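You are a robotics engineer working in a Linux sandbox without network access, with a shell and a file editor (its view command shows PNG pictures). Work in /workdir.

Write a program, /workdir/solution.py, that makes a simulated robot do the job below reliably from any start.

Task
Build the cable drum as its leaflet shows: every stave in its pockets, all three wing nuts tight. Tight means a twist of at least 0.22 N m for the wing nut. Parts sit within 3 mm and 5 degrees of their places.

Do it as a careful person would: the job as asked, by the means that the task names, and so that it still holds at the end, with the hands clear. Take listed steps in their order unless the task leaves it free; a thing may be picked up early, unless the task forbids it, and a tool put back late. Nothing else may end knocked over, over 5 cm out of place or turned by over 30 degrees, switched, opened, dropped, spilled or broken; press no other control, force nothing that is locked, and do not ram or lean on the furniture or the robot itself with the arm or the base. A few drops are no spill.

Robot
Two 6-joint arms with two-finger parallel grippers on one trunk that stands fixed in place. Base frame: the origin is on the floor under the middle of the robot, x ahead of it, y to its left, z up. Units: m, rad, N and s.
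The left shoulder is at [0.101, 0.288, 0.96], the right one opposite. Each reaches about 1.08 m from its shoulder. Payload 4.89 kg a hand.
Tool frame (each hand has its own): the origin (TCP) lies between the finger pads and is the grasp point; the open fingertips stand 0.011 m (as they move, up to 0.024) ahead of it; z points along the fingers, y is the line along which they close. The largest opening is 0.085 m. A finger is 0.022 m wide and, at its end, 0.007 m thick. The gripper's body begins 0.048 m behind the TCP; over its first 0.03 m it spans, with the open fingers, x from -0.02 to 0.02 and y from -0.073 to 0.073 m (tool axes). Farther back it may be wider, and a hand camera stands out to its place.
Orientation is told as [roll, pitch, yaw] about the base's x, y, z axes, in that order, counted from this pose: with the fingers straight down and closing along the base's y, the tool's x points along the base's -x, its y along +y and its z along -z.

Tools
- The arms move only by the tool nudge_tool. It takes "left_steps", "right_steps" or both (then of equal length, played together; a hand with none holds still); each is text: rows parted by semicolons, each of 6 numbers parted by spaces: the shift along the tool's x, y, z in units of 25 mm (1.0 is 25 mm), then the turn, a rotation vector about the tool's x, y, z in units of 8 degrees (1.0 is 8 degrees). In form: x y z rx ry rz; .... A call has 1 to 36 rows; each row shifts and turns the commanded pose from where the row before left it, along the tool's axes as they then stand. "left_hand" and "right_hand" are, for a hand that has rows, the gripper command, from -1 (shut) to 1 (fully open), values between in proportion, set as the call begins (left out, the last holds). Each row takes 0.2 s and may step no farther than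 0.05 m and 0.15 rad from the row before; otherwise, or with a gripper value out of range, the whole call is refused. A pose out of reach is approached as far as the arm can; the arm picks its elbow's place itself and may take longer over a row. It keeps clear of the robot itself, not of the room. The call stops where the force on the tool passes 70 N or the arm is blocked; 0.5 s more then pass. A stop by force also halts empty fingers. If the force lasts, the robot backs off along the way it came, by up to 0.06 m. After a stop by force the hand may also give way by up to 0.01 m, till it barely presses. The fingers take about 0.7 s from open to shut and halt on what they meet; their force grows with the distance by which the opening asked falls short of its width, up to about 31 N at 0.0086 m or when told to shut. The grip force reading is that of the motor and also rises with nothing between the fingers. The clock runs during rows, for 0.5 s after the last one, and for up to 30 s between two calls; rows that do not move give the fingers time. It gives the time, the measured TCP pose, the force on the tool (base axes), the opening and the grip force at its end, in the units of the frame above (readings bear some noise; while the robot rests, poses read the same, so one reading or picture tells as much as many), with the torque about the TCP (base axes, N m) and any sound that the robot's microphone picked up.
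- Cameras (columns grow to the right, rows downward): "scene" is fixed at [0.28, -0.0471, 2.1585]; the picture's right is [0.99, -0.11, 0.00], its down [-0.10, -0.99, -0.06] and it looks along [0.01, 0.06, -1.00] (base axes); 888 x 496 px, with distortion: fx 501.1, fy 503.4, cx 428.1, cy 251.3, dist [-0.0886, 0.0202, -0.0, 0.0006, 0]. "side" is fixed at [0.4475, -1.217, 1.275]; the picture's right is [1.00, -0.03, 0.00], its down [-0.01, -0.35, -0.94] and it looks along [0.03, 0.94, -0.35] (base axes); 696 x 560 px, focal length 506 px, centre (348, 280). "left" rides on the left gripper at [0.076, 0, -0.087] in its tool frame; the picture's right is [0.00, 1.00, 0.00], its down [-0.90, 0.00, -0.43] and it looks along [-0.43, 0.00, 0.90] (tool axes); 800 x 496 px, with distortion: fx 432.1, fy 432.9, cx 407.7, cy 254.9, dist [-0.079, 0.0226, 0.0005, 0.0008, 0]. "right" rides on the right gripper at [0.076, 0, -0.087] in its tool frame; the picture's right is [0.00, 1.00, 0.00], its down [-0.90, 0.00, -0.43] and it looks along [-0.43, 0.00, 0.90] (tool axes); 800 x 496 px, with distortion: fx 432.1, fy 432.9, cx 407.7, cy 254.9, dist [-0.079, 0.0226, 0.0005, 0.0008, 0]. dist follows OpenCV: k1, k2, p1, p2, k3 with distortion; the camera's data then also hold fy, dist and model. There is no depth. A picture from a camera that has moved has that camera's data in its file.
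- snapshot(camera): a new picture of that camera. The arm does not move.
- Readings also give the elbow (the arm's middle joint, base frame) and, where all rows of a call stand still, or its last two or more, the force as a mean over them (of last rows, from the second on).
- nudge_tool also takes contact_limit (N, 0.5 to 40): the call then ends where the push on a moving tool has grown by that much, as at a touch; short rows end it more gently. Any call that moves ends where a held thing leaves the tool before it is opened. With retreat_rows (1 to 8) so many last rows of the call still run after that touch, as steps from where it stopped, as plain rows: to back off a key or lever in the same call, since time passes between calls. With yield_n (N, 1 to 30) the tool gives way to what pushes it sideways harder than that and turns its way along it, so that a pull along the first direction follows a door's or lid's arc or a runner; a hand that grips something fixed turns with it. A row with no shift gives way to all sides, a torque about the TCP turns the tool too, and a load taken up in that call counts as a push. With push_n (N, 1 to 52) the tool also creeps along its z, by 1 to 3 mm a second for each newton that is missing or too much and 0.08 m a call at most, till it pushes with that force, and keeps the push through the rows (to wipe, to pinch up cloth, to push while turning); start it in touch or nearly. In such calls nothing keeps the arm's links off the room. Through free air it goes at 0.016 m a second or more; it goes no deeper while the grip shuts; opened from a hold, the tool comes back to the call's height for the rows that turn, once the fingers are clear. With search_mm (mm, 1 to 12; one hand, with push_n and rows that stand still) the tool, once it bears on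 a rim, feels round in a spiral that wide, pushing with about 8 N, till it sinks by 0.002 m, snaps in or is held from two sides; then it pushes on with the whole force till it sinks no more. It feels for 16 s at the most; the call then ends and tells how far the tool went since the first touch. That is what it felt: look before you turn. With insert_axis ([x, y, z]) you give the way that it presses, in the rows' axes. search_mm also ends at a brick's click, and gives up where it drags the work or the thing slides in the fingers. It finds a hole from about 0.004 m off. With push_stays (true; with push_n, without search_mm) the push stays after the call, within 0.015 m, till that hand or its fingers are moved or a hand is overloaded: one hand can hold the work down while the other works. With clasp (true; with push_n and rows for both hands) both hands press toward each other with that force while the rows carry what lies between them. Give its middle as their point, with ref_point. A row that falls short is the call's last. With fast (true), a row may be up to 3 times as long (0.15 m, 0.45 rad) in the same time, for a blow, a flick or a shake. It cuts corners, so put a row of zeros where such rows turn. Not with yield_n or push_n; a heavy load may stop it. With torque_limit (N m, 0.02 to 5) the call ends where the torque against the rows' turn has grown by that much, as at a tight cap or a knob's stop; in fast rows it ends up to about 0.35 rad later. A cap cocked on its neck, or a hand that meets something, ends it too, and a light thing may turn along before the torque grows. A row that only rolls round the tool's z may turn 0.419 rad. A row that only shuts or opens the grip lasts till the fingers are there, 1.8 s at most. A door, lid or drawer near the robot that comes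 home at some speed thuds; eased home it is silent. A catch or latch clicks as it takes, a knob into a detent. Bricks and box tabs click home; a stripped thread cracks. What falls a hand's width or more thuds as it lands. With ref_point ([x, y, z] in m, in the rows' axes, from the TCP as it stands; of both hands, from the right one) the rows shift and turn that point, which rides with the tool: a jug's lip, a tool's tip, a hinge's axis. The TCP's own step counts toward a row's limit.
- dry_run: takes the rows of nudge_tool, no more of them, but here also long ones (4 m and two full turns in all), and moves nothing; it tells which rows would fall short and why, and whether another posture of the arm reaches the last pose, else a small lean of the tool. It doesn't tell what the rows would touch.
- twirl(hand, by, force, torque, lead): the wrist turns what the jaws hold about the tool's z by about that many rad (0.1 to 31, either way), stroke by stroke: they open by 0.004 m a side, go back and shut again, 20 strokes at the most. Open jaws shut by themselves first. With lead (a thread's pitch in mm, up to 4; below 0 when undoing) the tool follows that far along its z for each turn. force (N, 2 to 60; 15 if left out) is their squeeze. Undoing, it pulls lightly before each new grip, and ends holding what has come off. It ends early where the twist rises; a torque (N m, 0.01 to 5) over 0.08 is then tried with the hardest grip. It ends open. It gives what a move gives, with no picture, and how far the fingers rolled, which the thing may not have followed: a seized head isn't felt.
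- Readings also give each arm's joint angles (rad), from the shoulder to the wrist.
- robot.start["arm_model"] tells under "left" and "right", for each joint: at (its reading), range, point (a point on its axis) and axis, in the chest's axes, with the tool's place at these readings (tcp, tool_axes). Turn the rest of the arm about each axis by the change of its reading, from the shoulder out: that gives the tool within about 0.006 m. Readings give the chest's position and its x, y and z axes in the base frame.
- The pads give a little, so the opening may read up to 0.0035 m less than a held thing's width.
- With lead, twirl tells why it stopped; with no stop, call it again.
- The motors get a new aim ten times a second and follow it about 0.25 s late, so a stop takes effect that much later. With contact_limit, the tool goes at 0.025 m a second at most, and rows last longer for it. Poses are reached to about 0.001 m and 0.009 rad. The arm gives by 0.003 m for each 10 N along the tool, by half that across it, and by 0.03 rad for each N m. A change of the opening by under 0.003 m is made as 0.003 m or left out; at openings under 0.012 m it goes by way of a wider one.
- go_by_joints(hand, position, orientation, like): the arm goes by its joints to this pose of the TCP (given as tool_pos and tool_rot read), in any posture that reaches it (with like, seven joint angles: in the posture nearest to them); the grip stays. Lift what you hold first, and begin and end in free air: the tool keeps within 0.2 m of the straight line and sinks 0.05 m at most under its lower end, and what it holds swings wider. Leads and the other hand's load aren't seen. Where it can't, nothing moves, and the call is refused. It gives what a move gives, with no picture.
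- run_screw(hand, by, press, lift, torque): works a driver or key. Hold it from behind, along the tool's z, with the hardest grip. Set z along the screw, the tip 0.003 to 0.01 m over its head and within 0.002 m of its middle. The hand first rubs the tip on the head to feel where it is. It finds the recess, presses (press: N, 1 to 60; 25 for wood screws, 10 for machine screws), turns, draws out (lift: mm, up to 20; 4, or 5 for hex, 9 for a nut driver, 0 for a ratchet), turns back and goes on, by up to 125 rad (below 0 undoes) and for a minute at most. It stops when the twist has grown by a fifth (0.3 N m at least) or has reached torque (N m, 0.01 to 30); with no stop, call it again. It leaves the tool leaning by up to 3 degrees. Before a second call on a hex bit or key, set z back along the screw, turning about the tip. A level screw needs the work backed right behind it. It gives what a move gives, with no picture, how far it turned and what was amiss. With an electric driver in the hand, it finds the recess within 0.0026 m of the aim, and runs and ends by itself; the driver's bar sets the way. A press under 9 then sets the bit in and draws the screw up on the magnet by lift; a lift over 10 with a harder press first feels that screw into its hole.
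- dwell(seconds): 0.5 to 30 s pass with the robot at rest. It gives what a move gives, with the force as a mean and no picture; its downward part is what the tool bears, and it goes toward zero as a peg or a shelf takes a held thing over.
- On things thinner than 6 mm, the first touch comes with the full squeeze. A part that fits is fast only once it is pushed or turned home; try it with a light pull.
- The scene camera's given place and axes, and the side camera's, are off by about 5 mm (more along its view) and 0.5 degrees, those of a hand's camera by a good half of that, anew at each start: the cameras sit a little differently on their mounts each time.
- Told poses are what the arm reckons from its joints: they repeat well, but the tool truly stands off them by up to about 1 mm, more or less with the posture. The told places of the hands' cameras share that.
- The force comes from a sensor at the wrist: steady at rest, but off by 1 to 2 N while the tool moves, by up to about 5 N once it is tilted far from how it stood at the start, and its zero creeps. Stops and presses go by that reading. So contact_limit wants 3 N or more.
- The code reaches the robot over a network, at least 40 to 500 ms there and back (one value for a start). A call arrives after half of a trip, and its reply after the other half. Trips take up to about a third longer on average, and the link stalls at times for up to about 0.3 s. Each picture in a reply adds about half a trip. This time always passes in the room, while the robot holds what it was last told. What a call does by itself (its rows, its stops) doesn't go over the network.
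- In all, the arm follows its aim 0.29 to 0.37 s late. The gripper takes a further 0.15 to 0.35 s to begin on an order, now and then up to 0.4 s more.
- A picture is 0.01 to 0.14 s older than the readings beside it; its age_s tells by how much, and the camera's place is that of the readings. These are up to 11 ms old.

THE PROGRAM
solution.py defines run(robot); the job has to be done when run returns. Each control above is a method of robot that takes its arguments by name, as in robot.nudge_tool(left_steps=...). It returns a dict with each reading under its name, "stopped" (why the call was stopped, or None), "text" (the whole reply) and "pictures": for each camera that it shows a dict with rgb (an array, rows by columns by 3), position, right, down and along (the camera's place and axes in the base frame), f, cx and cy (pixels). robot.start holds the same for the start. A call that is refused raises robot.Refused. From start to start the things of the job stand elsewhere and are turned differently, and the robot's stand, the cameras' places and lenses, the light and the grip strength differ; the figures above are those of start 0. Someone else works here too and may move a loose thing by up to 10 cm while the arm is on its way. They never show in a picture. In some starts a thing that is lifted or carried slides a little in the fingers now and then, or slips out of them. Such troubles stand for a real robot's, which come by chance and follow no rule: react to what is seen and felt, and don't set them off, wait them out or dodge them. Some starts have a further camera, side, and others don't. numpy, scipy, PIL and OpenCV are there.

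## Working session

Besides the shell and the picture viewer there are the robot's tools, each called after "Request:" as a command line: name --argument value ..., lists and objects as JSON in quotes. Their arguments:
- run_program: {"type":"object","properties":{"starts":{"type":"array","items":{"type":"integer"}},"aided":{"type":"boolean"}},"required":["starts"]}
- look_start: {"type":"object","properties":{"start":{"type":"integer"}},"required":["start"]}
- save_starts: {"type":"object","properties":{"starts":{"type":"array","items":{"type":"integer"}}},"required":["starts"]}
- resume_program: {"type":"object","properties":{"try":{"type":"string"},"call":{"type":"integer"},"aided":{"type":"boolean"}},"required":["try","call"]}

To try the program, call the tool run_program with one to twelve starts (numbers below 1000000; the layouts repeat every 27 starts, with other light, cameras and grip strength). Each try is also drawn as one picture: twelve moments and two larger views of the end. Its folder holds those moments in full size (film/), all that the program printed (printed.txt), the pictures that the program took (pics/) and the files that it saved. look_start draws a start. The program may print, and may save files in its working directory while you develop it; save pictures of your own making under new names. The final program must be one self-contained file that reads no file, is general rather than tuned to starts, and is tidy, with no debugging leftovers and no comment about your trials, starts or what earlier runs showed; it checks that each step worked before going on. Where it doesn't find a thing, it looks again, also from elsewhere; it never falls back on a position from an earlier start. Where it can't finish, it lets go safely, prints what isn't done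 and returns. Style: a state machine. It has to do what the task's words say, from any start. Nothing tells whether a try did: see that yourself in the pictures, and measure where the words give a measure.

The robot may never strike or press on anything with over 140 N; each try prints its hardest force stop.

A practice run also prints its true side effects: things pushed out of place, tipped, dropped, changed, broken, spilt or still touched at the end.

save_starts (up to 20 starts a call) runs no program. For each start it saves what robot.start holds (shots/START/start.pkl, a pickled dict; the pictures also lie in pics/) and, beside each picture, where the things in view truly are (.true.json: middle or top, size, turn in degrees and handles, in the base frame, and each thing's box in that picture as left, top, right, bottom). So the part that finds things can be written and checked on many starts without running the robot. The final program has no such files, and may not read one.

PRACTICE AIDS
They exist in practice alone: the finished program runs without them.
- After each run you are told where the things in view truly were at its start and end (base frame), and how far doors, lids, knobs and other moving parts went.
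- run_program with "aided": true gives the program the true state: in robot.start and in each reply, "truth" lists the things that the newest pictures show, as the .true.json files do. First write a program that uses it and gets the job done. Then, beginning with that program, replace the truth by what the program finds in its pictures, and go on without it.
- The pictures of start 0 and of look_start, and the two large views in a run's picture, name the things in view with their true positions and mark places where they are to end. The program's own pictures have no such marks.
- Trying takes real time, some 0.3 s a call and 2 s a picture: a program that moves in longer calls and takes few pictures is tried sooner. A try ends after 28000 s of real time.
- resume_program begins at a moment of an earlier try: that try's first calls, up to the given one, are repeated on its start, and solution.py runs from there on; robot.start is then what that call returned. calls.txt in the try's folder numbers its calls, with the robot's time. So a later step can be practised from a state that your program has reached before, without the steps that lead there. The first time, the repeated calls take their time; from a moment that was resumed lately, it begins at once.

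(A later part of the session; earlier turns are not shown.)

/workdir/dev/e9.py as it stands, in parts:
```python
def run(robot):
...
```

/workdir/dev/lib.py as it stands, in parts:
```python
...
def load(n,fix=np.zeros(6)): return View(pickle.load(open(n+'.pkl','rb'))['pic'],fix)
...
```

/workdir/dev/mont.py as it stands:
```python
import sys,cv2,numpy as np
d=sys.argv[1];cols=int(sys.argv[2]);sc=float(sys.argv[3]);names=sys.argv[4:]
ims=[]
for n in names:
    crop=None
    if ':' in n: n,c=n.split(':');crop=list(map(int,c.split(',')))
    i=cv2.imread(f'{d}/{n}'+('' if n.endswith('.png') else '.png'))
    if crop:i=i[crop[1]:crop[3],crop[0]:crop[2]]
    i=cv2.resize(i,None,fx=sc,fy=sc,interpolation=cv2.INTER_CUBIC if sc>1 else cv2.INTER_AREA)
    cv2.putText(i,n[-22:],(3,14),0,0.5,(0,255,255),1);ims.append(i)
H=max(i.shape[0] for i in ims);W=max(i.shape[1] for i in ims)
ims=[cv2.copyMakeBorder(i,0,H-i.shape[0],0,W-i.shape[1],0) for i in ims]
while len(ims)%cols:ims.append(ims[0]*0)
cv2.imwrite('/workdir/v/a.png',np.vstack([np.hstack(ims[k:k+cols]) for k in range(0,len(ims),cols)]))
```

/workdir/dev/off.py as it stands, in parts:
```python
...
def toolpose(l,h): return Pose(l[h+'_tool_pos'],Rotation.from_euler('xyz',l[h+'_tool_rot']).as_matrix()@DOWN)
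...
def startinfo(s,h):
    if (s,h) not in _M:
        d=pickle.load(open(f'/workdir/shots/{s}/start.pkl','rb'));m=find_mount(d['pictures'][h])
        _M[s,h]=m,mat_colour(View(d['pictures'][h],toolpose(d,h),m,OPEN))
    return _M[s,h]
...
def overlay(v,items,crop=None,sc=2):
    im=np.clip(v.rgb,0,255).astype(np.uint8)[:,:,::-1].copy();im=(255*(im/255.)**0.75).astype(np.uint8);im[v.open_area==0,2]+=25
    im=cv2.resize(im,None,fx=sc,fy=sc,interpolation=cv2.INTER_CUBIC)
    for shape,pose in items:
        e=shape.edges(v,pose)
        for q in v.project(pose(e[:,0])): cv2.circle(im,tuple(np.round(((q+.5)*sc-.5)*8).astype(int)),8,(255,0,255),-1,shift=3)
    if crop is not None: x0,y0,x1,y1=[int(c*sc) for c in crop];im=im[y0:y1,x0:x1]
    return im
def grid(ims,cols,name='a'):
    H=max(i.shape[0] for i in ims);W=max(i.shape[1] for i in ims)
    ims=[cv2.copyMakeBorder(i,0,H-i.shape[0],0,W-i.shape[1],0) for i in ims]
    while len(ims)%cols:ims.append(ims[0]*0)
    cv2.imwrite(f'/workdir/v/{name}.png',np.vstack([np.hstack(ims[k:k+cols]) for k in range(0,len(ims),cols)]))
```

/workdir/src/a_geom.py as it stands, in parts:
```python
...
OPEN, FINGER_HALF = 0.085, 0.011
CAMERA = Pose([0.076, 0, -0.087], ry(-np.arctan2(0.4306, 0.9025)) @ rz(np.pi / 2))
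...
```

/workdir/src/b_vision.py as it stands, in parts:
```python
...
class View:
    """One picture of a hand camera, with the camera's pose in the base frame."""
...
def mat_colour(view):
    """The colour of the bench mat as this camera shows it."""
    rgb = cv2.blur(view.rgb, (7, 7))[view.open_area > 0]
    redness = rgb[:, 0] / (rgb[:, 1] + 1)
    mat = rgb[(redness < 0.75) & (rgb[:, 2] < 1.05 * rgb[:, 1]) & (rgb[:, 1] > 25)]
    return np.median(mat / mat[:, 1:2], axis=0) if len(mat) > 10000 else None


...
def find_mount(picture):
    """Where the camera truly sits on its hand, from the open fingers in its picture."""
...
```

Request:
run_program --starts '[1,2,3,4,5,6,7,8,9,10,11,12]' --aided true

```text
start 1: the program ran to its end; ended at 18 s after 15 calls; force stops 0; side effects: none; picture: runs/009_start1/film.png
truly, at the start (base frame, m): bolted drum flange middle [0.789, -0.087, 0.806], turned -180.0 degrees; bushed drum flange middle [0.81, -0.355, 0.783], turned -90.0 degrees; drum stave middle [0.82, 0.163, 0.796], turned -90.0 degrees; drum stave middle [0.82, 0.235, 0.796], turned -90.0 degrees; drum stave middle [0.82, 0.307, 0.796], turned -90.0 degrees; drum stave middle [0.875, 0.163, 0.796], turned -90.0 degrees; drum stave middle [0.875, 0.235, 0.796], turned -90.0 degrees; drum stave middle [0.875, 0.307, 0.796], turned -90.0 degrees; drum stave middle [0.93, 0.163, 0.796], turned -90.0 degrees; drum stave middle [0.93, 0.235, 0.796], turned -90.0 degrees; drum stave middle [0.93, 0.307, 0.796], turned -90.0 degrees; thick washer middle [0.677, 0.247, 0.744], turned 46.0 degrees; thick washer middle [0.77, 0.229, 0.744], turned 152.0 degrees; thick washer middle [0.914, 0.09, 0.744], turned 109.0 degrees; wing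 nut middle [0.625, -0.2, 0.748], turned 97.0 degrees; wing nut middle [0.719, 0.103, 0.748], turned 59.0 degrees
truly, at the end (base frame, m): bolted drum flange middle [0.789, -0.087, 0.806], turned -180.0 degrees; bushed drum flange middle [0.81, -0.355, 0.783], turned -90.0 degrees; drum stave middle [0.82, 0.163, 0.796], turned -90.0 degrees; drum stave middle [0.82, 0.235, 0.796], turned -90.0 degrees; drum stave middle [0.82, 0.307, 0.796], turned -90.0 degrees; drum stave middle [0.875, 0.163, 0.796], turned -90.0 degrees; drum stave middle [0.875, 0.235, 0.796], turned -90.0 degrees; drum stave middle [0.875, 0.307, 0.796], turned -90.0 degrees; drum stave middle [0.93, 0.163, 0.796], turned -90.0 degrees; drum stave middle [0.93, 0.235, 0.796], turned -90.0 degrees; drum stave middle [0.93, 0.307, 0.796], turned -90.0 degrees; thick washer middle [0.677, 0.247, 0.744], turned 46.0 degrees; thick washer middle [0.77, 0.229, 0.744], turned 152.0 degrees; thick washer middle [0.914, 0.09, 0.744], turned 109.0 degrees; wing nut middle [0.625, -0.2, 0.748], turned 97.0 degrees; wing nut middle [0.719, 0.103, 0.748], turned 59.0 degrees
ok

start 2: the program ran to its end; ended at 20 s after 15 calls; force stops 0; side effects: none; picture: runs/009_start2/film.png
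truly, at the start (base frame, m): bolted drum flange middle [0.792, -0.055, 0.806], turned 74.0 degrees; bushed drum flange middle [0.81, -0.355, 0.783], turned -90.0 degrees; drum stave middle [0.82, 0.163, 0.796], turned -90.0 degrees; drum stave middle [0.82, 0.235, 0.796], turned -90.0 degrees; drum stave middle [0.82, 0.307, 0.796], turned -90.0 degrees; drum stave middle [0.875, 0.163, 0.796], turned -90.0 degrees; drum stave middle [0.875, 0.235, 0.796], turned -90.0 degrees; drum stave middle [0.875, 0.307, 0.796], turned -90.0 degrees; drum stave middle [0.93, 0.163, 0.796], turned -90.0 degrees; drum stave middle [0.93, 0.235, 0.796], turned -90.0 degrees; drum stave middle [0.93, 0.307, 0.796], turned -90.0 degrees; thick washer middle [0.712, 0.193, 0.744], turned 62.0 degrees; thick washer middle [1.066, 0.317, 0.744], turned -16.0 degrees; thick washer middle [0.723, 0.31, 0.744], turned 83.0 degrees; wing nut middle [0.701, 0.373, 0.748], turned -25.0 degrees; wing nut middle [0.617, 0.301, 0.748], turned -180.0 degrees
truly, at the end (base frame, m): bolted drum flange middle [0.792, -0.055, 0.806], turned 74.0 degrees; bushed drum flange middle [0.81, -0.355, 0.783], turned -90.0 degrees; drum stave middle [0.82, 0.163, 0.796], turned -90.0 degrees; drum stave middle [0.82, 0.235, 0.796], turned -90.0 degrees; drum stave middle [0.82, 0.307, 0.796], turned -90.0 degrees; drum stave middle [0.875, 0.163, 0.796], turned -90.0 degrees; drum stave middle [0.875, 0.235, 0.796], turned -90.0 degrees; drum stave middle [0.875, 0.307, 0.796], turned -90.0 degrees; drum stave middle [0.93, 0.163, 0.796], turned -90.0 degrees; drum stave middle [0.93, 0.235, 0.796], turned -90.0 degrees; drum stave middle [0.93, 0.307, 0.796], turned -90.0 degrees; thick washer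 middle [0.712, 0.193, 0.744], turned 62.0 degrees; thick washer middle [1.066, 0.317, 0.744], turned -16.0 degrees; thick washer middle [0.723, 0.31, 0.744], turned 83.0 degrees; wing nut middle [0.701, 0.373, 0.748], turned -25.0 degrees; wing nut middle [0.617, 0.301, 0.748], turned -180.0 degrees
ok

start 3: the program ran to its end; ended at 18 s after 15 calls; force stops 0; side effects: none; picture: runs/009_start3/film.png
truly, at the start (base frame, m): bolted drum flange middle [0.858, -0.061, 0.806], turned 96.0 degrees; bushed drum flange middle [0.81, -0.355, 0.783], turned -90.0 degrees; drum stave middle [0.82, 0.163, 0.796], turned -90.0 degrees; drum stave middle [0.82, 0.235, 0.796], turned -90.0 degrees; drum stave middle [0.82, 0.307, 0.796], turned -90.0 degrees; drum stave middle [0.875, 0.163, 0.796], turned -90.0 degrees; drum stave middle [0.875, 0.235, 0.796], turned -90.0 degrees; drum stave middle [0.875, 0.307, 0.796], turned -90.0 degrees; drum stave middle [0.93, 0.163, 0.796], turned -90.0 degrees; drum stave middle [0.93, 0.235, 0.796], turned -90.0 degrees; drum stave middle [0.93, 0.307, 0.796], turned -90.0 degrees; thick washer middle [0.638, 0.218, 0.744], turned 69.0 degrees; thick washer middle [0.646, -0.13, 0.744], turned -47.0 degrees; thick washer middle [0.993, 0.174, 0.744], turned 69.0 degrees; wing nut middle [0.722, 0.107, 0.748], turned -172.0 degrees; wing nut middle [0.867, 0.117, 0.748], turned -9.0 degrees
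truly, at the end (base frame, m): bolted drum flange middle [0.858, -0.061, 0.806], turned 96.0 degrees; bushed drum flange middle [0.81, -0.355, 0.783], turned -90.0 degrees; drum stave middle [0.82, 0.163, 0.796], turned -90.0 degrees; drum stave middle [0.82, 0.235, 0.796], turned -90.0 degrees; drum stave middle [0.82, 0.307, 0.796], turned -90.0 degrees; drum stave middle [0.875, 0.163, 0.796], turned -90.0 degrees; drum stave middle [0.875, 0.235, 0.796], turned -90.0 degrees; drum stave middle [0.875, 0.307, 0.796], turned -90.0 degrees; drum stave middle [0.93, 0.163, 0.796], turned -90.0 degrees; drum stave middle [0.93, 0.235, 0.796], turned -90.0 degrees; drum stave middle [0.93, 0.307, 0.796], turned -90.0 degrees; thick washer middle [0.638, 0.218, 0.744], turned 69.0 degrees; thick washer middle [0.646, -0.13, 0.744], turned -47.0 degrees; thick washer middle [0.993, 0.174, 0.744], turned 69.0 degrees; wing nut middle [0.722, 0.107, 0.748], turned -172.0 degrees; wing nut middle [0.867, 0.117, 0.748], turned -9.0 degrees
ok

start 4: the program ran to its end; ended at 16 s after 15 calls; force stops 0; side effects: none; picture: runs/009_start4/film.png
truly, at the start (base frame, m): bolted drum flange middle [0.845, -0.031, 0.806], turned -104.0 degrees; bushed drum flange middle [0.81, -0.355, 0.783], turned -90.0 degrees; drum stave middle [0.82, 0.163, 0.796], turned -90.0 degrees; drum stave middle [0.82, 0.235, 0.796], turned -90.0 degrees; drum stave middle [0.82, 0.307, 0.796], turned -90.0 degrees; drum stave middle [0.875, 0.163, 0.796], turned -90.0 degrees; drum stave middle [0.875, 0.235, 0.796], turned -90.0 degrees; drum stave middle [0.875, 0.307, 0.796], turned -90.0 degrees; drum stave middle [0.93, 0.163, 0.796], turned -90.0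 degrees; drum stave middle [0.93, 0.235, 0.796], turned -90.0 degrees; drum stave middle [0.93, 0.307, 0.796], turned -90.0 degrees; thick washer middle [0.728, 0.194, 0.744], turned 110.0 degrees; thick washer middle [0.639, -0.08, 0.744], turned 151.0 degrees; thick washer middle [0.676, 0.259, 0.744], turned -166.0 degrees; wing nut middle [0.807, 0.426, 0.748], turned 37.0 degrees; wing nut middle [0.635, 0.315, 0.748], turned -168.0 degrees
truly, at the end (base frame, m): bolted drum flange middle [0.845, -0.031, 0.806], turned -104.0 degrees; bushed drum flange middle [0.81, -0.355, 0.783], turned -90.0 degrees; drum stave middle [0.82, 0.163, 0.796], turned -90.0 degrees; drum stave middle [0.82, 0.235, 0.796], turned -90.0 degrees; drum stave middle [0.82, 0.307, 0.796], turned -90.0 degrees; drum stave middle [0.875, 0.163, 0.796], turned -90.0 degrees; drum stave middle [0.875, 0.235, 0.796], turned -90.0 degrees; drum stave middle [0.875, 0.307, 0.796], turned -90.0 degrees; drum stave middle [0.93, 0.163, 0.796], turned -90.0 degrees; drum stave middle [0.93, 0.235, 0.796], turned -90.0 degrees; drum stave middle [0.93, 0.307, 0.796], turned -90.0 degrees; thick washer middle [0.728, 0.194, 0.744], turned 110.0 degrees; thick washer middle [0.639, -0.08, 0.744], turned 151.0 degrees; thick washer middle [0.676, 0.259, 0.744], turned -166.0 degrees; wing nut middle [0.807, 0.426, 0.748], turned 37.0 degrees; wing nut middle [0.635, 0.315, 0.748], turned -168.0 degrees
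ok

start 5: the program ran to its end; ended at 17 s after 15 calls; force stops 0; side effects: none; picture: runs/009_start5/film.png
truly, at the start (base frame, m): bolted drum flange middle [0.784, -0.068, 0.806], turned -84.0 degrees; bushed drum flange middle [0.81, -0.355, 0.783], turned -90.0 degrees; drum stave middle [0.82, 0.163, 0.796], turned -90.0 degrees; drum stave middle [0.82, 0.235, 0.796], turned -90.0 degrees; drum stave middle [0.82, 0.307, 0.796], turned -90.0 degrees; drum stave middle [0.875, 0.163, 0.796], turned -90.0 degrees; drum stave middle [0.875, 0.235, 0.796], turned -90.0 degrees; drum stave middle [0.875, 0.307, 0.796], turned -90.0 degrees; drum stave middle [0.93, 0.163, 0.796], turned -90.0 degrees; drum stave middle [0.93, 0.235, 0.796], turned -90.0 degrees; drum stave middle [0.93, 0.307, 0.796], turned -90.0 degrees; thick washer middle [0.746, 0.225, 0.744], turned 52.0 degrees; thick washer middle [0.763, 0.37, 0.744], turned 114.0 degrees; thick washer middle [1.049, 0.148, 0.744], turned -80.0 degrees; wing nut middle [0.791, 0.107, 0.748], turned -166.0 degrees; wing nut middle [0.671, 0.203, 0.748], turned 59.0 degrees
truly, at the end (base frame, m): bolted drum flange middle [0.784, -0.068, 0.806], turned -84.0 degrees; bushed drum flange middle [0.81, -0.355, 0.783], turned -90.0 degrees; drum stave middle [0.82, 0.163, 0.796], turned -90.0 degrees; drum stave middle [0.82, 0.235, 0.796], turned -90.0 degrees; drum stave middle [0.82, 0.307, 0.796], turned -90.0 degrees; drum stave middle [0.875, 0.163, 0.796], turned -90.0 degrees; drum stave middle [0.875, 0.235, 0.796], turned -90.0 degrees; drum stave middle [0.875, 0.307, 0.796], turned -90.0 degrees; drum stave middle [0.93, 0.163, 0.796], turned -90.0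 degrees; drum stave middle [0.93, 0.235, 0.796], turned -90.0 degrees; drum stave middle [0.93, 0.307, 0.796], turned -90.0 degrees; thick washer middle [0.746, 0.225, 0.744], turned 52.0 degrees; thick washer middle [0.763, 0.37, 0.744], turned 114.0 degrees; thick washer middle [1.049, 0.148, 0.744], turned -80.0 degrees; wing nut middle [0.791, 0.107, 0.748], turned -166.0 degrees; wing nut middle [0.671, 0.203, 0.748], turned 59.0 degrees
ok

start 6: the program ran to its end; ended at 20 s after 15 calls; force stops 0; side effects: none; picture: runs/009_start6/film.png
truly, at the start (base frame, m): bolted drum flange middle [0.882, -0.052, 0.806], turned 179.0 degrees; bushed drum flange middle [0.81, -0.355, 0.783], turned -90.0 degrees; drum stave middle [0.82, 0.163, 0.796], turned -90.0 degrees; drum stave middle [0.82, 0.235, 0.796], turned -90.0 degrees; drum stave middle [0.82, 0.307, 0.796], turned -90.0 degrees; drum stave middle [0.875, 0.163, 0.796], turned -90.0 degrees; drum stave middle [0.875, 0.235, 0.796], turned -90.0 degrees; drum stave middle [0.875, 0.307, 0.796], turned -90.0 degrees; drum stave middle [0.93, 0.163, 0.796], turned -90.0 degrees; drum stave middle [0.93, 0.235, 0.796], turned -90.0 degrees; drum stave middle [0.93, 0.307, 0.796], turned -90.0 degrees; thick washer middle [0.679, 0.022, 0.744], turned 145.0 degrees; thick washer middle [0.689, 0.124, 0.744], turned 180.0 degrees; thick washer middle [0.678, 0.178, 0.744], turned -105.0 degrees; wing nut middle [0.751, 0.119, 0.748], turned -64.0 degrees; wing nut middle [0.695, -0.057, 0.748], turned 164.0 degrees
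truly, at the end (base frame, m): bolted drum flange middle [0.882, -0.052, 0.806], turned 179.0 degrees; bushed drum flange middle [0.81, -0.355, 0.783], turned -90.0 degrees; drum stave middle [0.82, 0.163, 0.796], turned -90.0 degrees; drum stave middle [0.82, 0.235, 0.796], turned -90.0 degrees; drum stave middle [0.82, 0.307, 0.796], turned -90.0 degrees; drum stave middle [0.875, 0.163, 0.796], turned -90.0 degrees; drum stave middle [0.875, 0.235, 0.796], turned -90.0 degrees; drum stave middle [0.875, 0.307, 0.796], turned -90.0 degrees; drum stave middle [0.93, 0.163, 0.796], turned -90.0 degrees; drum stave middle [0.93, 0.235, 0.796], turned -90.0 degrees; drum stave middle [0.93, 0.307, 0.796], turned -90.0 degrees; thick washer middle [0.679, 0.022, 0.744], turned 145.0 degrees; thick washer middle [0.689, 0.124, 0.744], turned 180.0 degrees; thick washer middle [0.678, 0.178, 0.744], turned -105.0 degrees; wing nut middle [0.751, 0.119, 0.748], turned -64.0 degrees; wing nut middle [0.695, -0.057, 0.748], turned 164.0 degrees
ok

start 7: the program ran to its end; ended at 21 s after 15 calls; force stops 0; side effects: none; picture: runs/009_start7/film.png
truly, at the start (base frame, m): bolted drum flange middle [0.831, -0.072, 0.806], turned -85.0 degrees; bushed drum flange middle [0.81, -0.355, 0.783], turned -90.0 degrees; drum stave middle [0.82, 0.163, 0.796], turned -90.0 degrees; drum stave middle [0.82, 0.235, 0.796], turned -90.0 degrees; drum stave middle [0.82, 0.307, 0.796], turned -90.0 degrees; drum stave middle [0.875, 0.163, 0.796], turned -90.0 degrees; drum stave middle [0.875, 0.235, 0.796], turned -90.0 degrees; drum stave middle [0.875, 0.307, 0.796], turned -90.0 degrees; drum stave middle [0.93, 0.163, 0.796], turned -90.0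 degrees; drum stave middle [0.93, 0.235, 0.796], turned -90.0 degrees; drum stave middle [0.93, 0.307, 0.796], turned -90.0 degrees; thick washer middle [1.089, 0.265, 0.744], turned 110.0 degrees; thick washer middle [0.706, 0.348, 0.744], turned -156.0 degrees; thick washer middle [0.682, 0.256, 0.744], turned 19.0 degrees; wing nut middle [0.617, 0.201, 0.748], turned -31.0 degrees; wing nut middle [0.731, 0.175, 0.748], turned -45.0 degrees
truly, at the end (base frame, m): bolted drum flange middle [0.831, -0.072, 0.806], turned -85.0 degrees; bushed drum flange middle [0.81, -0.355, 0.783], turned -90.0 degrees; drum stave middle [0.82, 0.163, 0.796], turned -90.0 degrees; drum stave middle [0.82, 0.235, 0.796], turned -90.0 degrees; drum stave middle [0.82, 0.307, 0.796], turned -90.0 degrees; drum stave middle [0.875, 0.163, 0.796], turned -90.0 degrees; drum stave middle [0.875, 0.235, 0.796], turned -90.0 degrees; drum stave middle [0.875, 0.307, 0.796], turned -90.0 degrees; drum stave middle [0.93, 0.163, 0.796], turned -90.0 degrees; drum stave middle [0.93, 0.235, 0.796], turned -90.0 degrees; drum stave middle [0.93, 0.307, 0.796], turned -90.0 degrees; thick washer middle [1.089, 0.265, 0.744], turned 110.0 degrees; thick washer middle [0.706, 0.348, 0.744], turned -156.0 degrees; thick washer middle [0.682, 0.256, 0.744], turned 19.0 degrees; wing nut middle [0.617, 0.201, 0.748], turned -31.0 degrees; wing nut middle [0.731, 0.175, 0.748], turned -45.0 degrees
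ok

start 8: the program ran to its end; ended at 18 s after 15 calls; force stops 0; side effects: none; picture: runs/009_start8/film.png
truly, at the start (base frame, m): bolted drum flange middle [0.846, -0.067, 0.806], turned -101.0 degrees; bushed drum flange middle [0.81, -0.355, 0.783], turned -90.0 degrees; drum stave middle [0.82, 0.163, 0.796], turned -90.0 degrees; drum stave middle [0.82, 0.235, 0.796], turned -90.0 degrees; drum stave middle [0.82, 0.307, 0.796], turned -90.0 degrees; drum stave middle [0.875, 0.163, 0.796], turned -90.0 degrees; drum stave middle [0.875, 0.235, 0.796], turned -90.0 degrees; drum stave middle [0.875, 0.307, 0.796], turned -90.0 degrees; drum stave middle [0.93, 0.163, 0.796], turned -90.0 degrees; drum stave middle [0.93, 0.235, 0.796], turned -90.0 degrees; drum stave middle [0.93, 0.307, 0.796], turned -90.0 degrees; thick washer middle [0.656, -0.186, 0.744], turned 106.0 degrees; thick washer middle [0.667, 0.12, 0.744], turned 124.0 degrees; thick washer middle [1.053, 0.295, 0.744], turned 11.0 degrees; wing nut middle [0.737, 0.143, 0.748], turned -105.0 degrees; wing nut middle [0.705, 0.349, 0.748], turned -20.0 degrees
truly, at the end (base frame, m): bolted drum flange middle [0.846, -0.067, 0.806], turned -101.0 degrees; bushed drum flange middle [0.81, -0.355, 0.783], turned -90.0 degrees; drum stave middle [0.82, 0.163, 0.796], turned -90.0 degrees; drum stave middle [0.82, 0.235, 0.796], turned -90.0 degrees; drum stave middle [0.82, 0.307, 0.796], turned -90.0 degrees; drum stave middle [0.875, 0.163, 0.796], turned -90.0 degrees; drum stave middle [0.875, 0.235, 0.796], turned -90.0 degrees; drum stave middle [0.875, 0.307, 0.796], turned -90.0 degrees; drum stave middle [0.93, 0.163, 0.796], turned -90.0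 degrees; drum stave middle [0.93, 0.235, 0.796], turned -90.0 degrees; drum stave middle [0.93, 0.307, 0.796], turned -90.0 degrees; thick washer middle [0.656, -0.186, 0.744], turned 106.0 degrees; thick washer middle [0.667, 0.12, 0.744], turned 124.0 degrees; thick washer middle [1.053, 0.295, 0.744], turned 11.0 degrees; wing nut middle [0.737, 0.143, 0.748], turned -105.0 degrees; wing nut middle [0.705, 0.349, 0.748], turned -20.0 degrees
ok

start 9: the program ran to its end; ended at 23 s after 15 calls; force stops 0; side effects: none; picture: runs/009_start9/film.png
truly, at the start (base frame, m): bolted drum flange middle [0.748, -0.08, 0.806], turned 86.0 degrees; bushed drum flange middle [0.81, -0.355, 0.783], turned -90.0 degrees; drum stave middle [0.82, 0.163, 0.796], turned -90.0 degrees; drum stave middle [0.82, 0.235, 0.796], turned -90.0 degrees; drum stave middle [0.82, 0.307, 0.796], turned -90.0 degrees; drum stave middle [0.875, 0.163, 0.796], turned -90.0 degrees; drum stave middle [0.875, 0.235, 0.796], turned -90.0 degrees; drum stave middle [0.875, 0.307, 0.796], turned -90.0 degrees; drum stave middle [0.93, 0.163, 0.796], turned -90.0 degrees; drum stave middle [0.93, 0.235, 0.796], turned -90.0 degrees; drum stave middle [0.93, 0.307, 0.796], turned -90.0 degrees; thick washer middle [0.662, 0.112, 0.744], turned 120.0 degrees; thick washer middle [0.769, 0.412, 0.744], turned 56.0 degrees; thick washer middle [0.998, 0.198, 0.744], turned -59.0 degrees; wing nut middle [0.711, 0.424, 0.748], turned -40.0 degrees; wing nut middle [0.745, 0.21, 0.748], turned -119.0 degrees
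truly, at the end (base frame, m): bolted drum flange middle [0.748, -0.08, 0.806], turned 86.0 degrees; bushed drum flange middle [0.81, -0.355, 0.783], turned -90.0 degrees; drum stave middle [0.82, 0.163, 0.796], turned -90.0 degrees; drum stave middle [0.82, 0.235, 0.796], turned -90.0 degrees; drum stave middle [0.82, 0.307, 0.796], turned -90.0 degrees; drum stave middle [0.875, 0.163, 0.796], turned -90.0 degrees; drum stave middle [0.875, 0.235, 0.796], turned -90.0 degrees; drum stave middle [0.875, 0.307, 0.796], turned -90.0 degrees; drum stave middle [0.93, 0.163, 0.796], turned -90.0 degrees; drum stave middle [0.93, 0.235, 0.796], turned -90.0 degrees; drum stave middle [0.93, 0.307, 0.796], turned -90.0 degrees; thick washer middle [0.662, 0.112, 0.744], turned 120.0 degrees; thick washer middle [0.769, 0.412, 0.744], turned 56.0 degrees; thick washer middle [0.998, 0.198, 0.744], turned -59.0 degrees; wing nut middle [0.711, 0.424, 0.748], turned -40.0 degrees; wing nut middle [0.745, 0.21, 0.748], turned -119.0 degrees
ok

start 10: the program ran to its end; ended at 18 s after 15 calls; force stops 0; side effects: none; picture: runs/009_start10/film.png
truly, at the start (base frame, m): bolted drum flange middle [0.786, -0.047, 0.806], turned 102.0 degrees; bushed drum flange middle [0.81, -0.355, 0.783], turned -90.0 degrees; drum stave middle [0.82, 0.163, 0.796], turned -90.0 degrees; drum stave middle [0.82, 0.235, 0.796], turned -90.0 degrees; drum stave middle [0.82, 0.307, 0.796], turned -90.0 degrees; drum stave middle [0.875, 0.163, 0.796], turned -90.0 degrees; drum stave middle [0.875, 0.235, 0.796], turned -90.0 degrees; drum stave middle [0.875, 0.307, 0.796], turned -90.0 degrees; drum stave middle [0.93, 0.163, 0.796], turned -90.0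 degrees; drum stave middle [0.93, 0.235, 0.796], turned -90.0 degrees; drum stave middle [0.93, 0.307, 0.796], turned -90.0 degrees; thick washer middle [0.777, 0.406, 0.744], turned 126.0 degrees; thick washer middle [0.968, 0.041, 0.744], turned -166.0 degrees; thick washer middle [0.98, 0.2, 0.744], turned 102.0 degrees; wing nut middle [0.643, 0.195, 0.748], turned 16.0 degrees; wing nut middle [0.72, 0.341, 0.748], turned -179.0 degrees
truly, at the end (base frame, m): bolted drum flange middle [0.786, -0.047, 0.806], turned 102.0 degrees; bushed drum flange middle [0.81, -0.355, 0.783], turned -90.0 degrees; drum stave middle [0.82, 0.163, 0.796], turned -90.0 degrees; drum stave middle [0.82, 0.235, 0.796], turned -90.0 degrees; drum stave middle [0.82, 0.307, 0.796], turned -90.0 degrees; drum stave middle [0.875, 0.163, 0.796], turned -90.0 degrees; drum stave middle [0.875, 0.235, 0.796], turned -90.0 degrees; drum stave middle [0.875, 0.307, 0.796], turned -90.0 degrees; drum stave middle [0.93, 0.163, 0.796], turned -90.0 degrees; drum stave middle [0.93, 0.235, 0.796], turned -90.0 degrees; drum stave middle [0.93, 0.307, 0.796], turned -90.0 degrees; thick washer middle [0.777, 0.406, 0.744], turned 126.0 degrees; thick washer middle [0.968, 0.041, 0.744], turned -166.0 degrees; thick washer middle [0.98, 0.2, 0.744], turned 102.0 degrees; wing nut middle [0.643, 0.195, 0.748], turned 16.0 degrees; wing nut middle [0.72, 0.341, 0.748], turned -179.0 degrees
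ok

start 11: the program ran to its end; ended at 16 s after 15 calls; force stops 0; side effects: none; picture: runs/009_start11/film.png
truly, at the start (base frame, m): bolted drum flange middle [0.852, 0.019, 0.806], turned -87.0 degrees; bushed drum flange middle [0.81, -0.255, 0.783], turned -90.0 degrees; drum stave middle [0.82, 0.263, 0.796], turned -90.0 degrees; drum stave middle [0.82, 0.335, 0.796], turned -90.0 degrees; drum stave middle [0.82, 0.407, 0.796], turned -90.0 degrees; drum stave middle [0.875, 0.263, 0.796], turned -90.0 degrees; drum stave middle [0.875, 0.335, 0.796], turned -90.0 degrees; drum stave middle [0.875, 0.407, 0.796], turned -90.0 degrees; drum stave middle [0.93, 0.263, 0.796], turned -90.0 degrees; drum stave middle [0.93, 0.335, 0.796], turned -90.0 degrees; drum stave middle [0.93, 0.407, 0.796], turned -90.0 degrees; thick washer middle [0.732, 0.224, 0.744], turned -173.0 degrees; thick washer middle [0.678, 0.263, 0.744], turned 144.0 degrees; thick washer middle [0.752, 0.4, 0.744], turned -10.0 degrees; wing nut middle [0.762, 0.522, 0.748], turned 73.0 degrees; wing nut middle [0.677, 0.424, 0.748], turned 115.0 degrees
truly, at the end (base frame, m): bolted drum flange middle [0.852, 0.019, 0.806], turned -87.0 degrees; bushed drum flange middle [0.81, -0.255, 0.783], turned -90.0 degrees; drum stave middle [0.82, 0.263, 0.796], turned -90.0 degrees; drum stave middle [0.82, 0.335, 0.796], turned -90.0 degrees; drum stave middle [0.82, 0.407, 0.796], turned -90.0 degrees; drum stave middle [0.875, 0.263, 0.796], turned -90.0 degrees; drum stave middle [0.875, 0.335, 0.796], turned -90.0 degrees; drum stave middle [0.875, 0.407, 0.796], turned -90.0 degrees; drum stave middle [0.93, 0.263, 0.796], turned -90.0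 degrees; drum stave middle [0.93, 0.335, 0.796], turned -90.0 degrees; drum stave middle [0.93, 0.407, 0.796], turned -90.0 degrees; thick washer middle [0.732, 0.224, 0.744], turned -173.0 degrees; thick washer middle [0.678, 0.263, 0.744], turned 144.0 degrees; thick washer middle [0.752, 0.4, 0.744], turned -10.0 degrees; wing nut middle [0.762, 0.522, 0.748], turned 73.0 degrees; wing nut middle [0.677, 0.424, 0.748], turned 115.0 degrees
ok

start 12: the program ran to its end; ended at 18 s after 15 calls; force stops 0; side effects: none; picture: runs/009_start12/film.png
truly, at the start (base frame, m): bolted drum flange middle [0.817, 0.035, 0.806], turned 179.0 degrees; bushed drum flange middle [0.81, -0.255, 0.783], turned -90.0 degrees; drum stave middle [0.82, 0.263, 0.796], turned -90.0 degrees; drum stave middle [0.82, 0.335, 0.796], turned -90.0 degrees; drum stave middle [0.82, 0.407, 0.796], turned -90.0 degrees; drum stave middle [0.875, 0.263, 0.796], turned -90.0 degrees; drum stave middle [0.875, 0.335, 0.796], turned -90.0 degrees; drum stave middle [0.875, 0.407, 0.796], turned -90.0 degrees; drum stave middle [0.93, 0.263, 0.796], turned -90.0 degrees; drum stave middle [0.93, 0.335, 0.796], turned -90.0 degrees; drum stave middle [0.93, 0.407, 0.796], turned -90.0 degrees; thick washer middle [0.735, 0.335, 0.744], turned 144.0 degrees; thick washer middle [0.685, 0.297, 0.744], turned -3.0 degrees; thick washer middle [0.689, 0.455, 0.744], turned -10.0 degrees; wing nut middle [0.717, 0.212, 0.748], turned -75.0 degrees; wing nut middle [0.967, 0.229, 0.748], turned 155.0 degrees
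truly, at the end (base frame, m): bolted drum flange middle [0.817, 0.035, 0.806], turned 179.0 degrees; bushed drum flange middle [0.81, -0.255, 0.783], turned -90.0 degrees; drum stave middle [0.82, 0.263, 0.796], turned -90.0 degrees; drum stave middle [0.82, 0.335, 0.796], turned -90.0 degrees; drum stave middle [0.82, 0.407, 0.796], turned -90.0 degrees; drum stave middle [0.875, 0.263, 0.796], turned -90.0 degrees; drum stave middle [0.875, 0.335, 0.796], turned -90.0 degrees; drum stave middle [0.875, 0.407, 0.796], turned -90.0 degrees; drum stave middle [0.93, 0.263, 0.796], turned -90.0 degrees; drum stave middle [0.93, 0.335, 0.796], turned -90.0 degrees; drum stave middle [0.93, 0.407, 0.796], turned -90.0 degrees; thick washer middle [0.735, 0.335, 0.744], turned 144.0 degrees; thick washer middle [0.685, 0.297, 0.744], turned -3.0 degrees; thick washer middle [0.689, 0.455, 0.744], turned -10.0 degrees; wing nut middle [0.717, 0.212, 0.748], turned -75.0 degrees; wing nut middle [0.967, 0.229, 0.748], turned 155.0 degrees
ok
```

```bash
cd /workdir; ls -la --time-style=full-iso runs/*_start*/log.pkl | awk '{print $7,$9}'
```

```text
09:53:39.395302028 runs/007_start0/log.pkl
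10:04:33.807333313 runs/008_start0/log.pkl
10:10:30.739350377 runs/009_start1/log.pkl
10:08:53.987345752 runs/009_start10/log.pkl
10:10:21.075349915 runs/009_start11/log.pkl
10:10:31.255350402 runs/009_start12/log.pkl
10:08:55.639345831 runs/009_start2/log.pkl
10:09:44.003348143 runs/009_start3/log.pkl
10:08:51.923345653 runs/009_start4/log.pkl
10:10:26.283350164 runs/009_start5/log.pkl
10:09:45.983348237 runs/009_start6/log.pkl
10:09:45.183348199 runs/009_start7/log.pkl
10:09:35.691347745 runs/009_start8/log.pkl
10:08:58.855345984 runs/009_start9/log.pkl
```

```bash
cd /workdir; cat >> dev/off.py <<'EOF'
def readlog(run):
    out=[];f=open(f'/workdir/runs/{run}/log.pkl','rb')
    while True:
        try: out.append(pickle.load(f))
        except Exception: return out
def views_of(run,mounts=None):
    log=readlog(run);st=log[0][2];rd=dict(st);files=sorted(glob.glob(f'/workdir/runs/{run}/pics/*.png'),key=lambda f:int(os.path.basename(f).split('_')[0]))
    files=[f for f in files if not os.path.basename(f).startswith('000')]
    s=int(run.split('start')[1])
    if mounts is None:
        if st.get('pictures') and 'left' in st['pictures']:
            mounts={}
            for h in('left','right'):
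                m=find_mount(st['pictures'][h]) or CAMERA;mounts[h]=m,mat_colour(View(st['pictures'][h],toolpose(st,h),m,OPEN))
        else: mounts={h:startinfo(s,h) for h in('left','right')}
    vs=[];k=0
    for i,(n,a,r) in enumerate(log[1:]):
        if n=='snapshot':
            h=a['camera'];p=dict(r['pictures'][h]);p['rgb']=cv2.imread(files[k])[:,:,::-1];k+=1
            v=View(p,toolpose(rd,h),mounts[h][0],rd[h+'_width']);v.mat=mounts[h][1];v.side=h;v.call=i+1
            if v.mat is None: v.mat=mat_colour(v)
            vs.append(v)
        else: rd.update(r)
    return vs
EOF
ls runs/009_start3/pics; python3 - <<'EOF'
exec(open('/workdir/dev/off.py').read())
vs=views_of('009_start3');grid([overlay(v,[],sc=0.75) for v in vs],3)
EOF
```

```text
000_left.json
000_left.png
000_right.json
000_right.png
000_scene.json
000_scene.png
000_side.json
000_side.png
002_right.json
002_right.png
004_right.json
004_right.png
007_right.json
007_right.png
010_left.json
010_left.png
013_left.json
013_left.png
015_left.json
015_left.png
017_left.json
017_left.png
```

View /workdir/v/a.png

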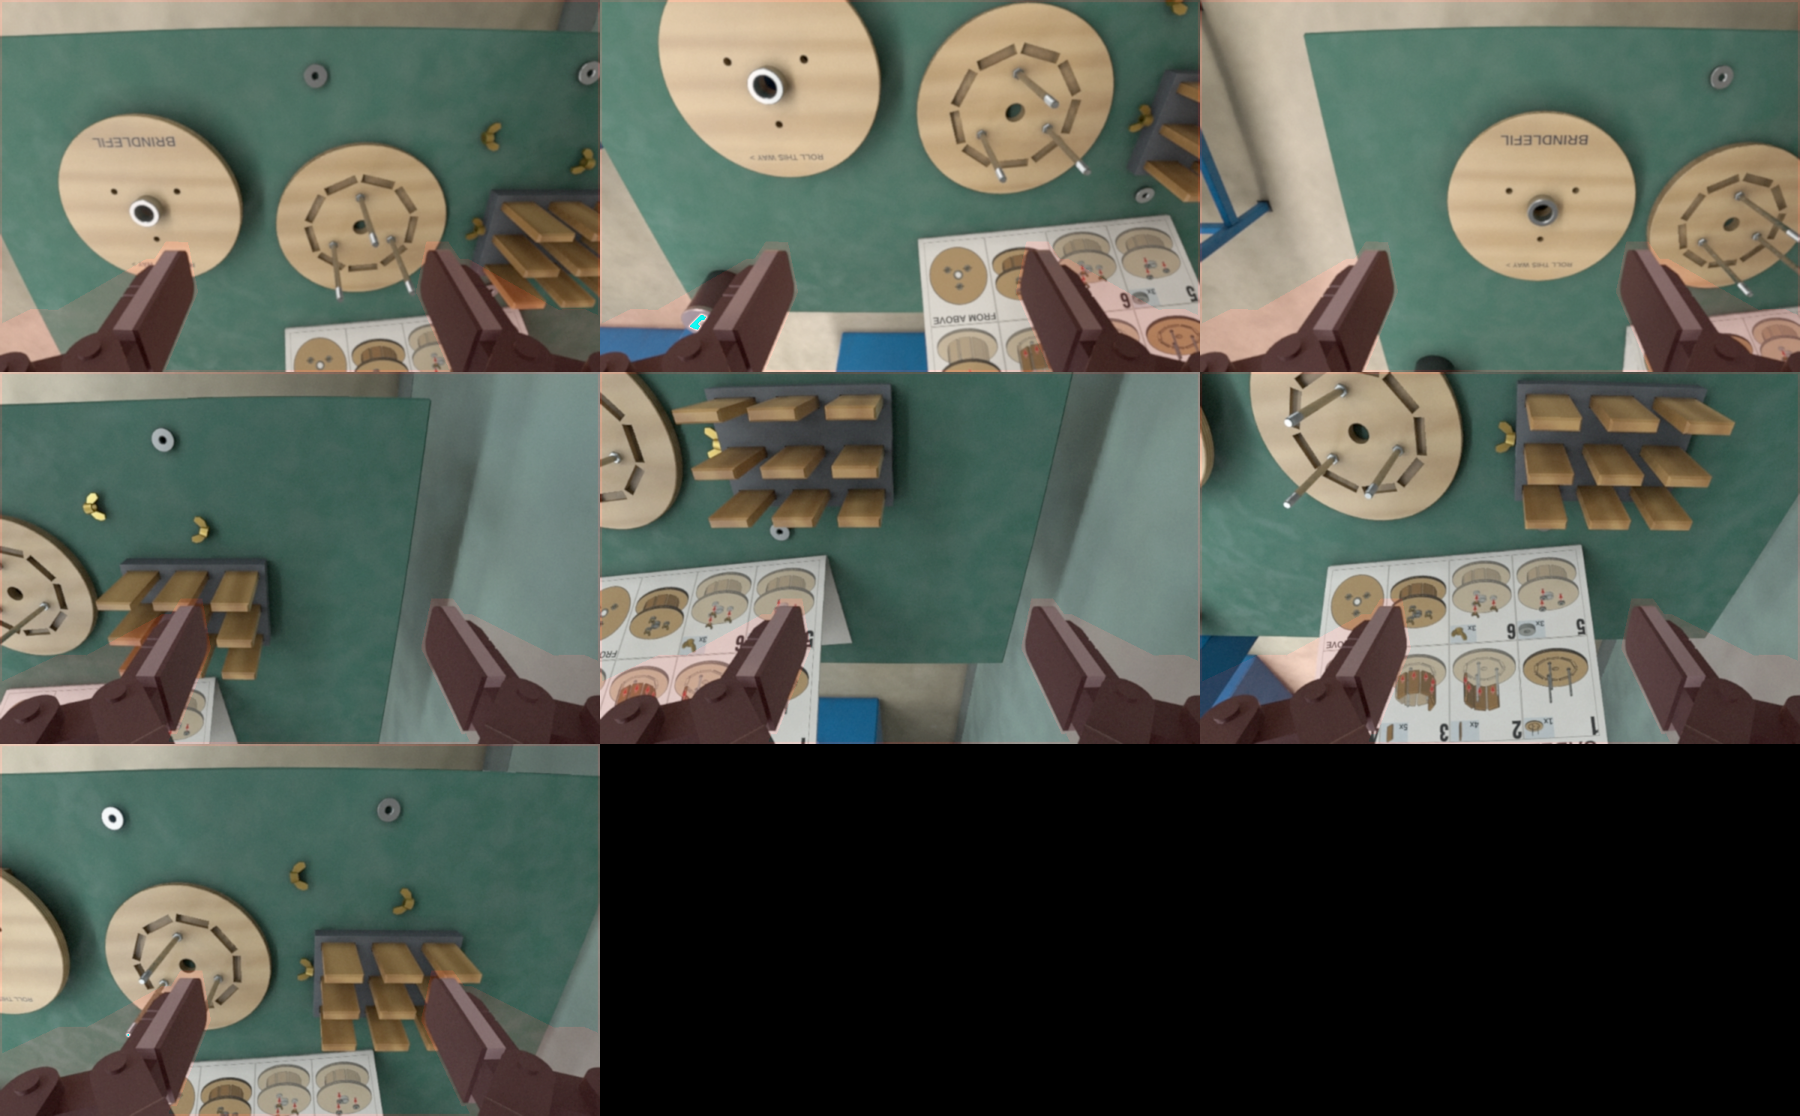

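```bash
cd /workdir; ls runs/005_start17 | head -70 | tr '\n' ' '; sed -n '/^def run/,$p' runs/005_start17/solution.py
```

```text
boltgrip.pkl boltgrip.png calls.txt done0.pkl done0.png done1.pkl done1.png film film.png hand0.pkl hand0.png hand1.pkl hand1.png hover0.pkl hover0.png hover1.pkl hover1.png hover2.pkl hover2.png hover3.pkl hover3.png hover4.pkl hover4.png hover5.pkl hover5.png hover6.pkl hover6.png hover7.pkl hover7.png hover8.pkl hover8.png pics pre0.pkl pre0.png pre1.pkl pre1.png printed.txt solution.py state.pk def run(robot):
    b=Bot(robot);d=np.radians
    t0=time.time()
    tr=robot.start['truth'];F=[t for t in tr if t['name'].startswith('bolted')][0];S=[t['centre'] for t in tr if t['name']=='drum stave']
    C=np.array(F['centre']);C[2]=0.755;Y=d(F['yaw'])
    b.move('left',[0.55,0.35,1.1],ori());print('real',time.time()-t0)
    bolts=[C+0.0503*np.array([np.cos(a),np.sin(a),0]) for a in Y+d(90)+np.arange(3)*d(120)]
    goal=np.array([0.72,-0.02,0.755]);u=(goal-C)/np.linalg.norm(goal-C)
    B=max(bolts,key=lambda p:p@u);e=B-C;yaw=wrap(np.arctan2(e[1],e[0])+np.pi/2,np.pi)
    b.move('right',[B[0],B[1],0.93],ori(yaw),grip=-0.3);print('real',time.time()-t0)
    b.move('right',[B[0],B[1],0.848],contact_limit=8);print('real',time.time()-t0)
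    b.grip('right',0,1);print('real',time.time()-t0)
    b.snap('right','boltgrip');print('real',time.time()-t0)
    b.by('right',goal-C,step=0.015);print('real',time.time()-t0)
    b.grip('right',0.03,1)
    b.by('right',[0,0,0.1])
    b.move('right',[0.55,-0.4,1.05],ori(),grip=1);print('real',time.time()-t0)
    vs=[]
    for yaw,tilt,dist in [(60,5,0.28),(0,-10,0.3),(-40,30,0.28),(-100,5,0.28)]:
        b.look('left',goal,dist,d(tilt),d(yaw));vs.append(View(b.snap('left')))
    x=fit_flange(vs,coarse(vs[1],goal),np.zeros(6),True);fix=x[4:];x=x[:4]
    print('real',time.time()-t0)
    for k in range(9):
        s=np.array(S[k]);R=ori(d(90))
        b.move('left',[s[0],s[1],0.9],R,grip=-0.3)
        if k<2:b.snap('left','pre%d'%k)
        b.move('left',[s[0],s[1],0.846])
        b.grip('left',0,1)
        b.by('left',[0,0,0.03])
        a=x[3]+k*d(40);e=np.array([np.cos(a),np.sin(a),0]);P=x[:3]+0.0753*e
        b.move('left',[s[0]-0.04,s[1],0.985])
        if k<2:b.snap('left','hand%d'%k)
        yaw=wrap(a+np.pi/2-d(30),np.pi)+d(30)
        b.move('left',[P[0],P[1],0.985],ori(yaw))
        b.move('left',[P[0],P[1],0.865],ori(yaw),still=2)
        v=View(b.snap('left','hover%d'%k));x=fit_flange([v],x,fix,reaches=(4,2))
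        a=x[3]+k*d(40);e=np.array([np.cos(a),np.sin(a),0]);P=x[:3]+0.0753*e
        b.move('left',[P[0],P[1],0.858],ori(yaw))
        b.move('left',[P[0],P[1],0.84],ori(yaw),step=0.003,contact_limit=8)
        b.grip('left',0.026,1)
        b.by('left',[0,0,0.07])
        print('real',time.time()-t0)
    b.look('left',goal+[0,0,0.09],0.22,d(-10),0,grip=1,name='done0')
    b.look('left',goal+[0,0,0.09],0.22,d(10),d(-60),name='done1')
    b.move('left',[0.55,0.35,1.1],ori())
    pickle.dump((x,fix),open('state.pk','wb'))
```

```bash
cd /workdir; python3 dev/mont.py runs/005_start17 3 0.75 pre0 hand0 hand1 hover0 hover3 hover8 done0 done1 boltgrip
```

```text
(no output)
```

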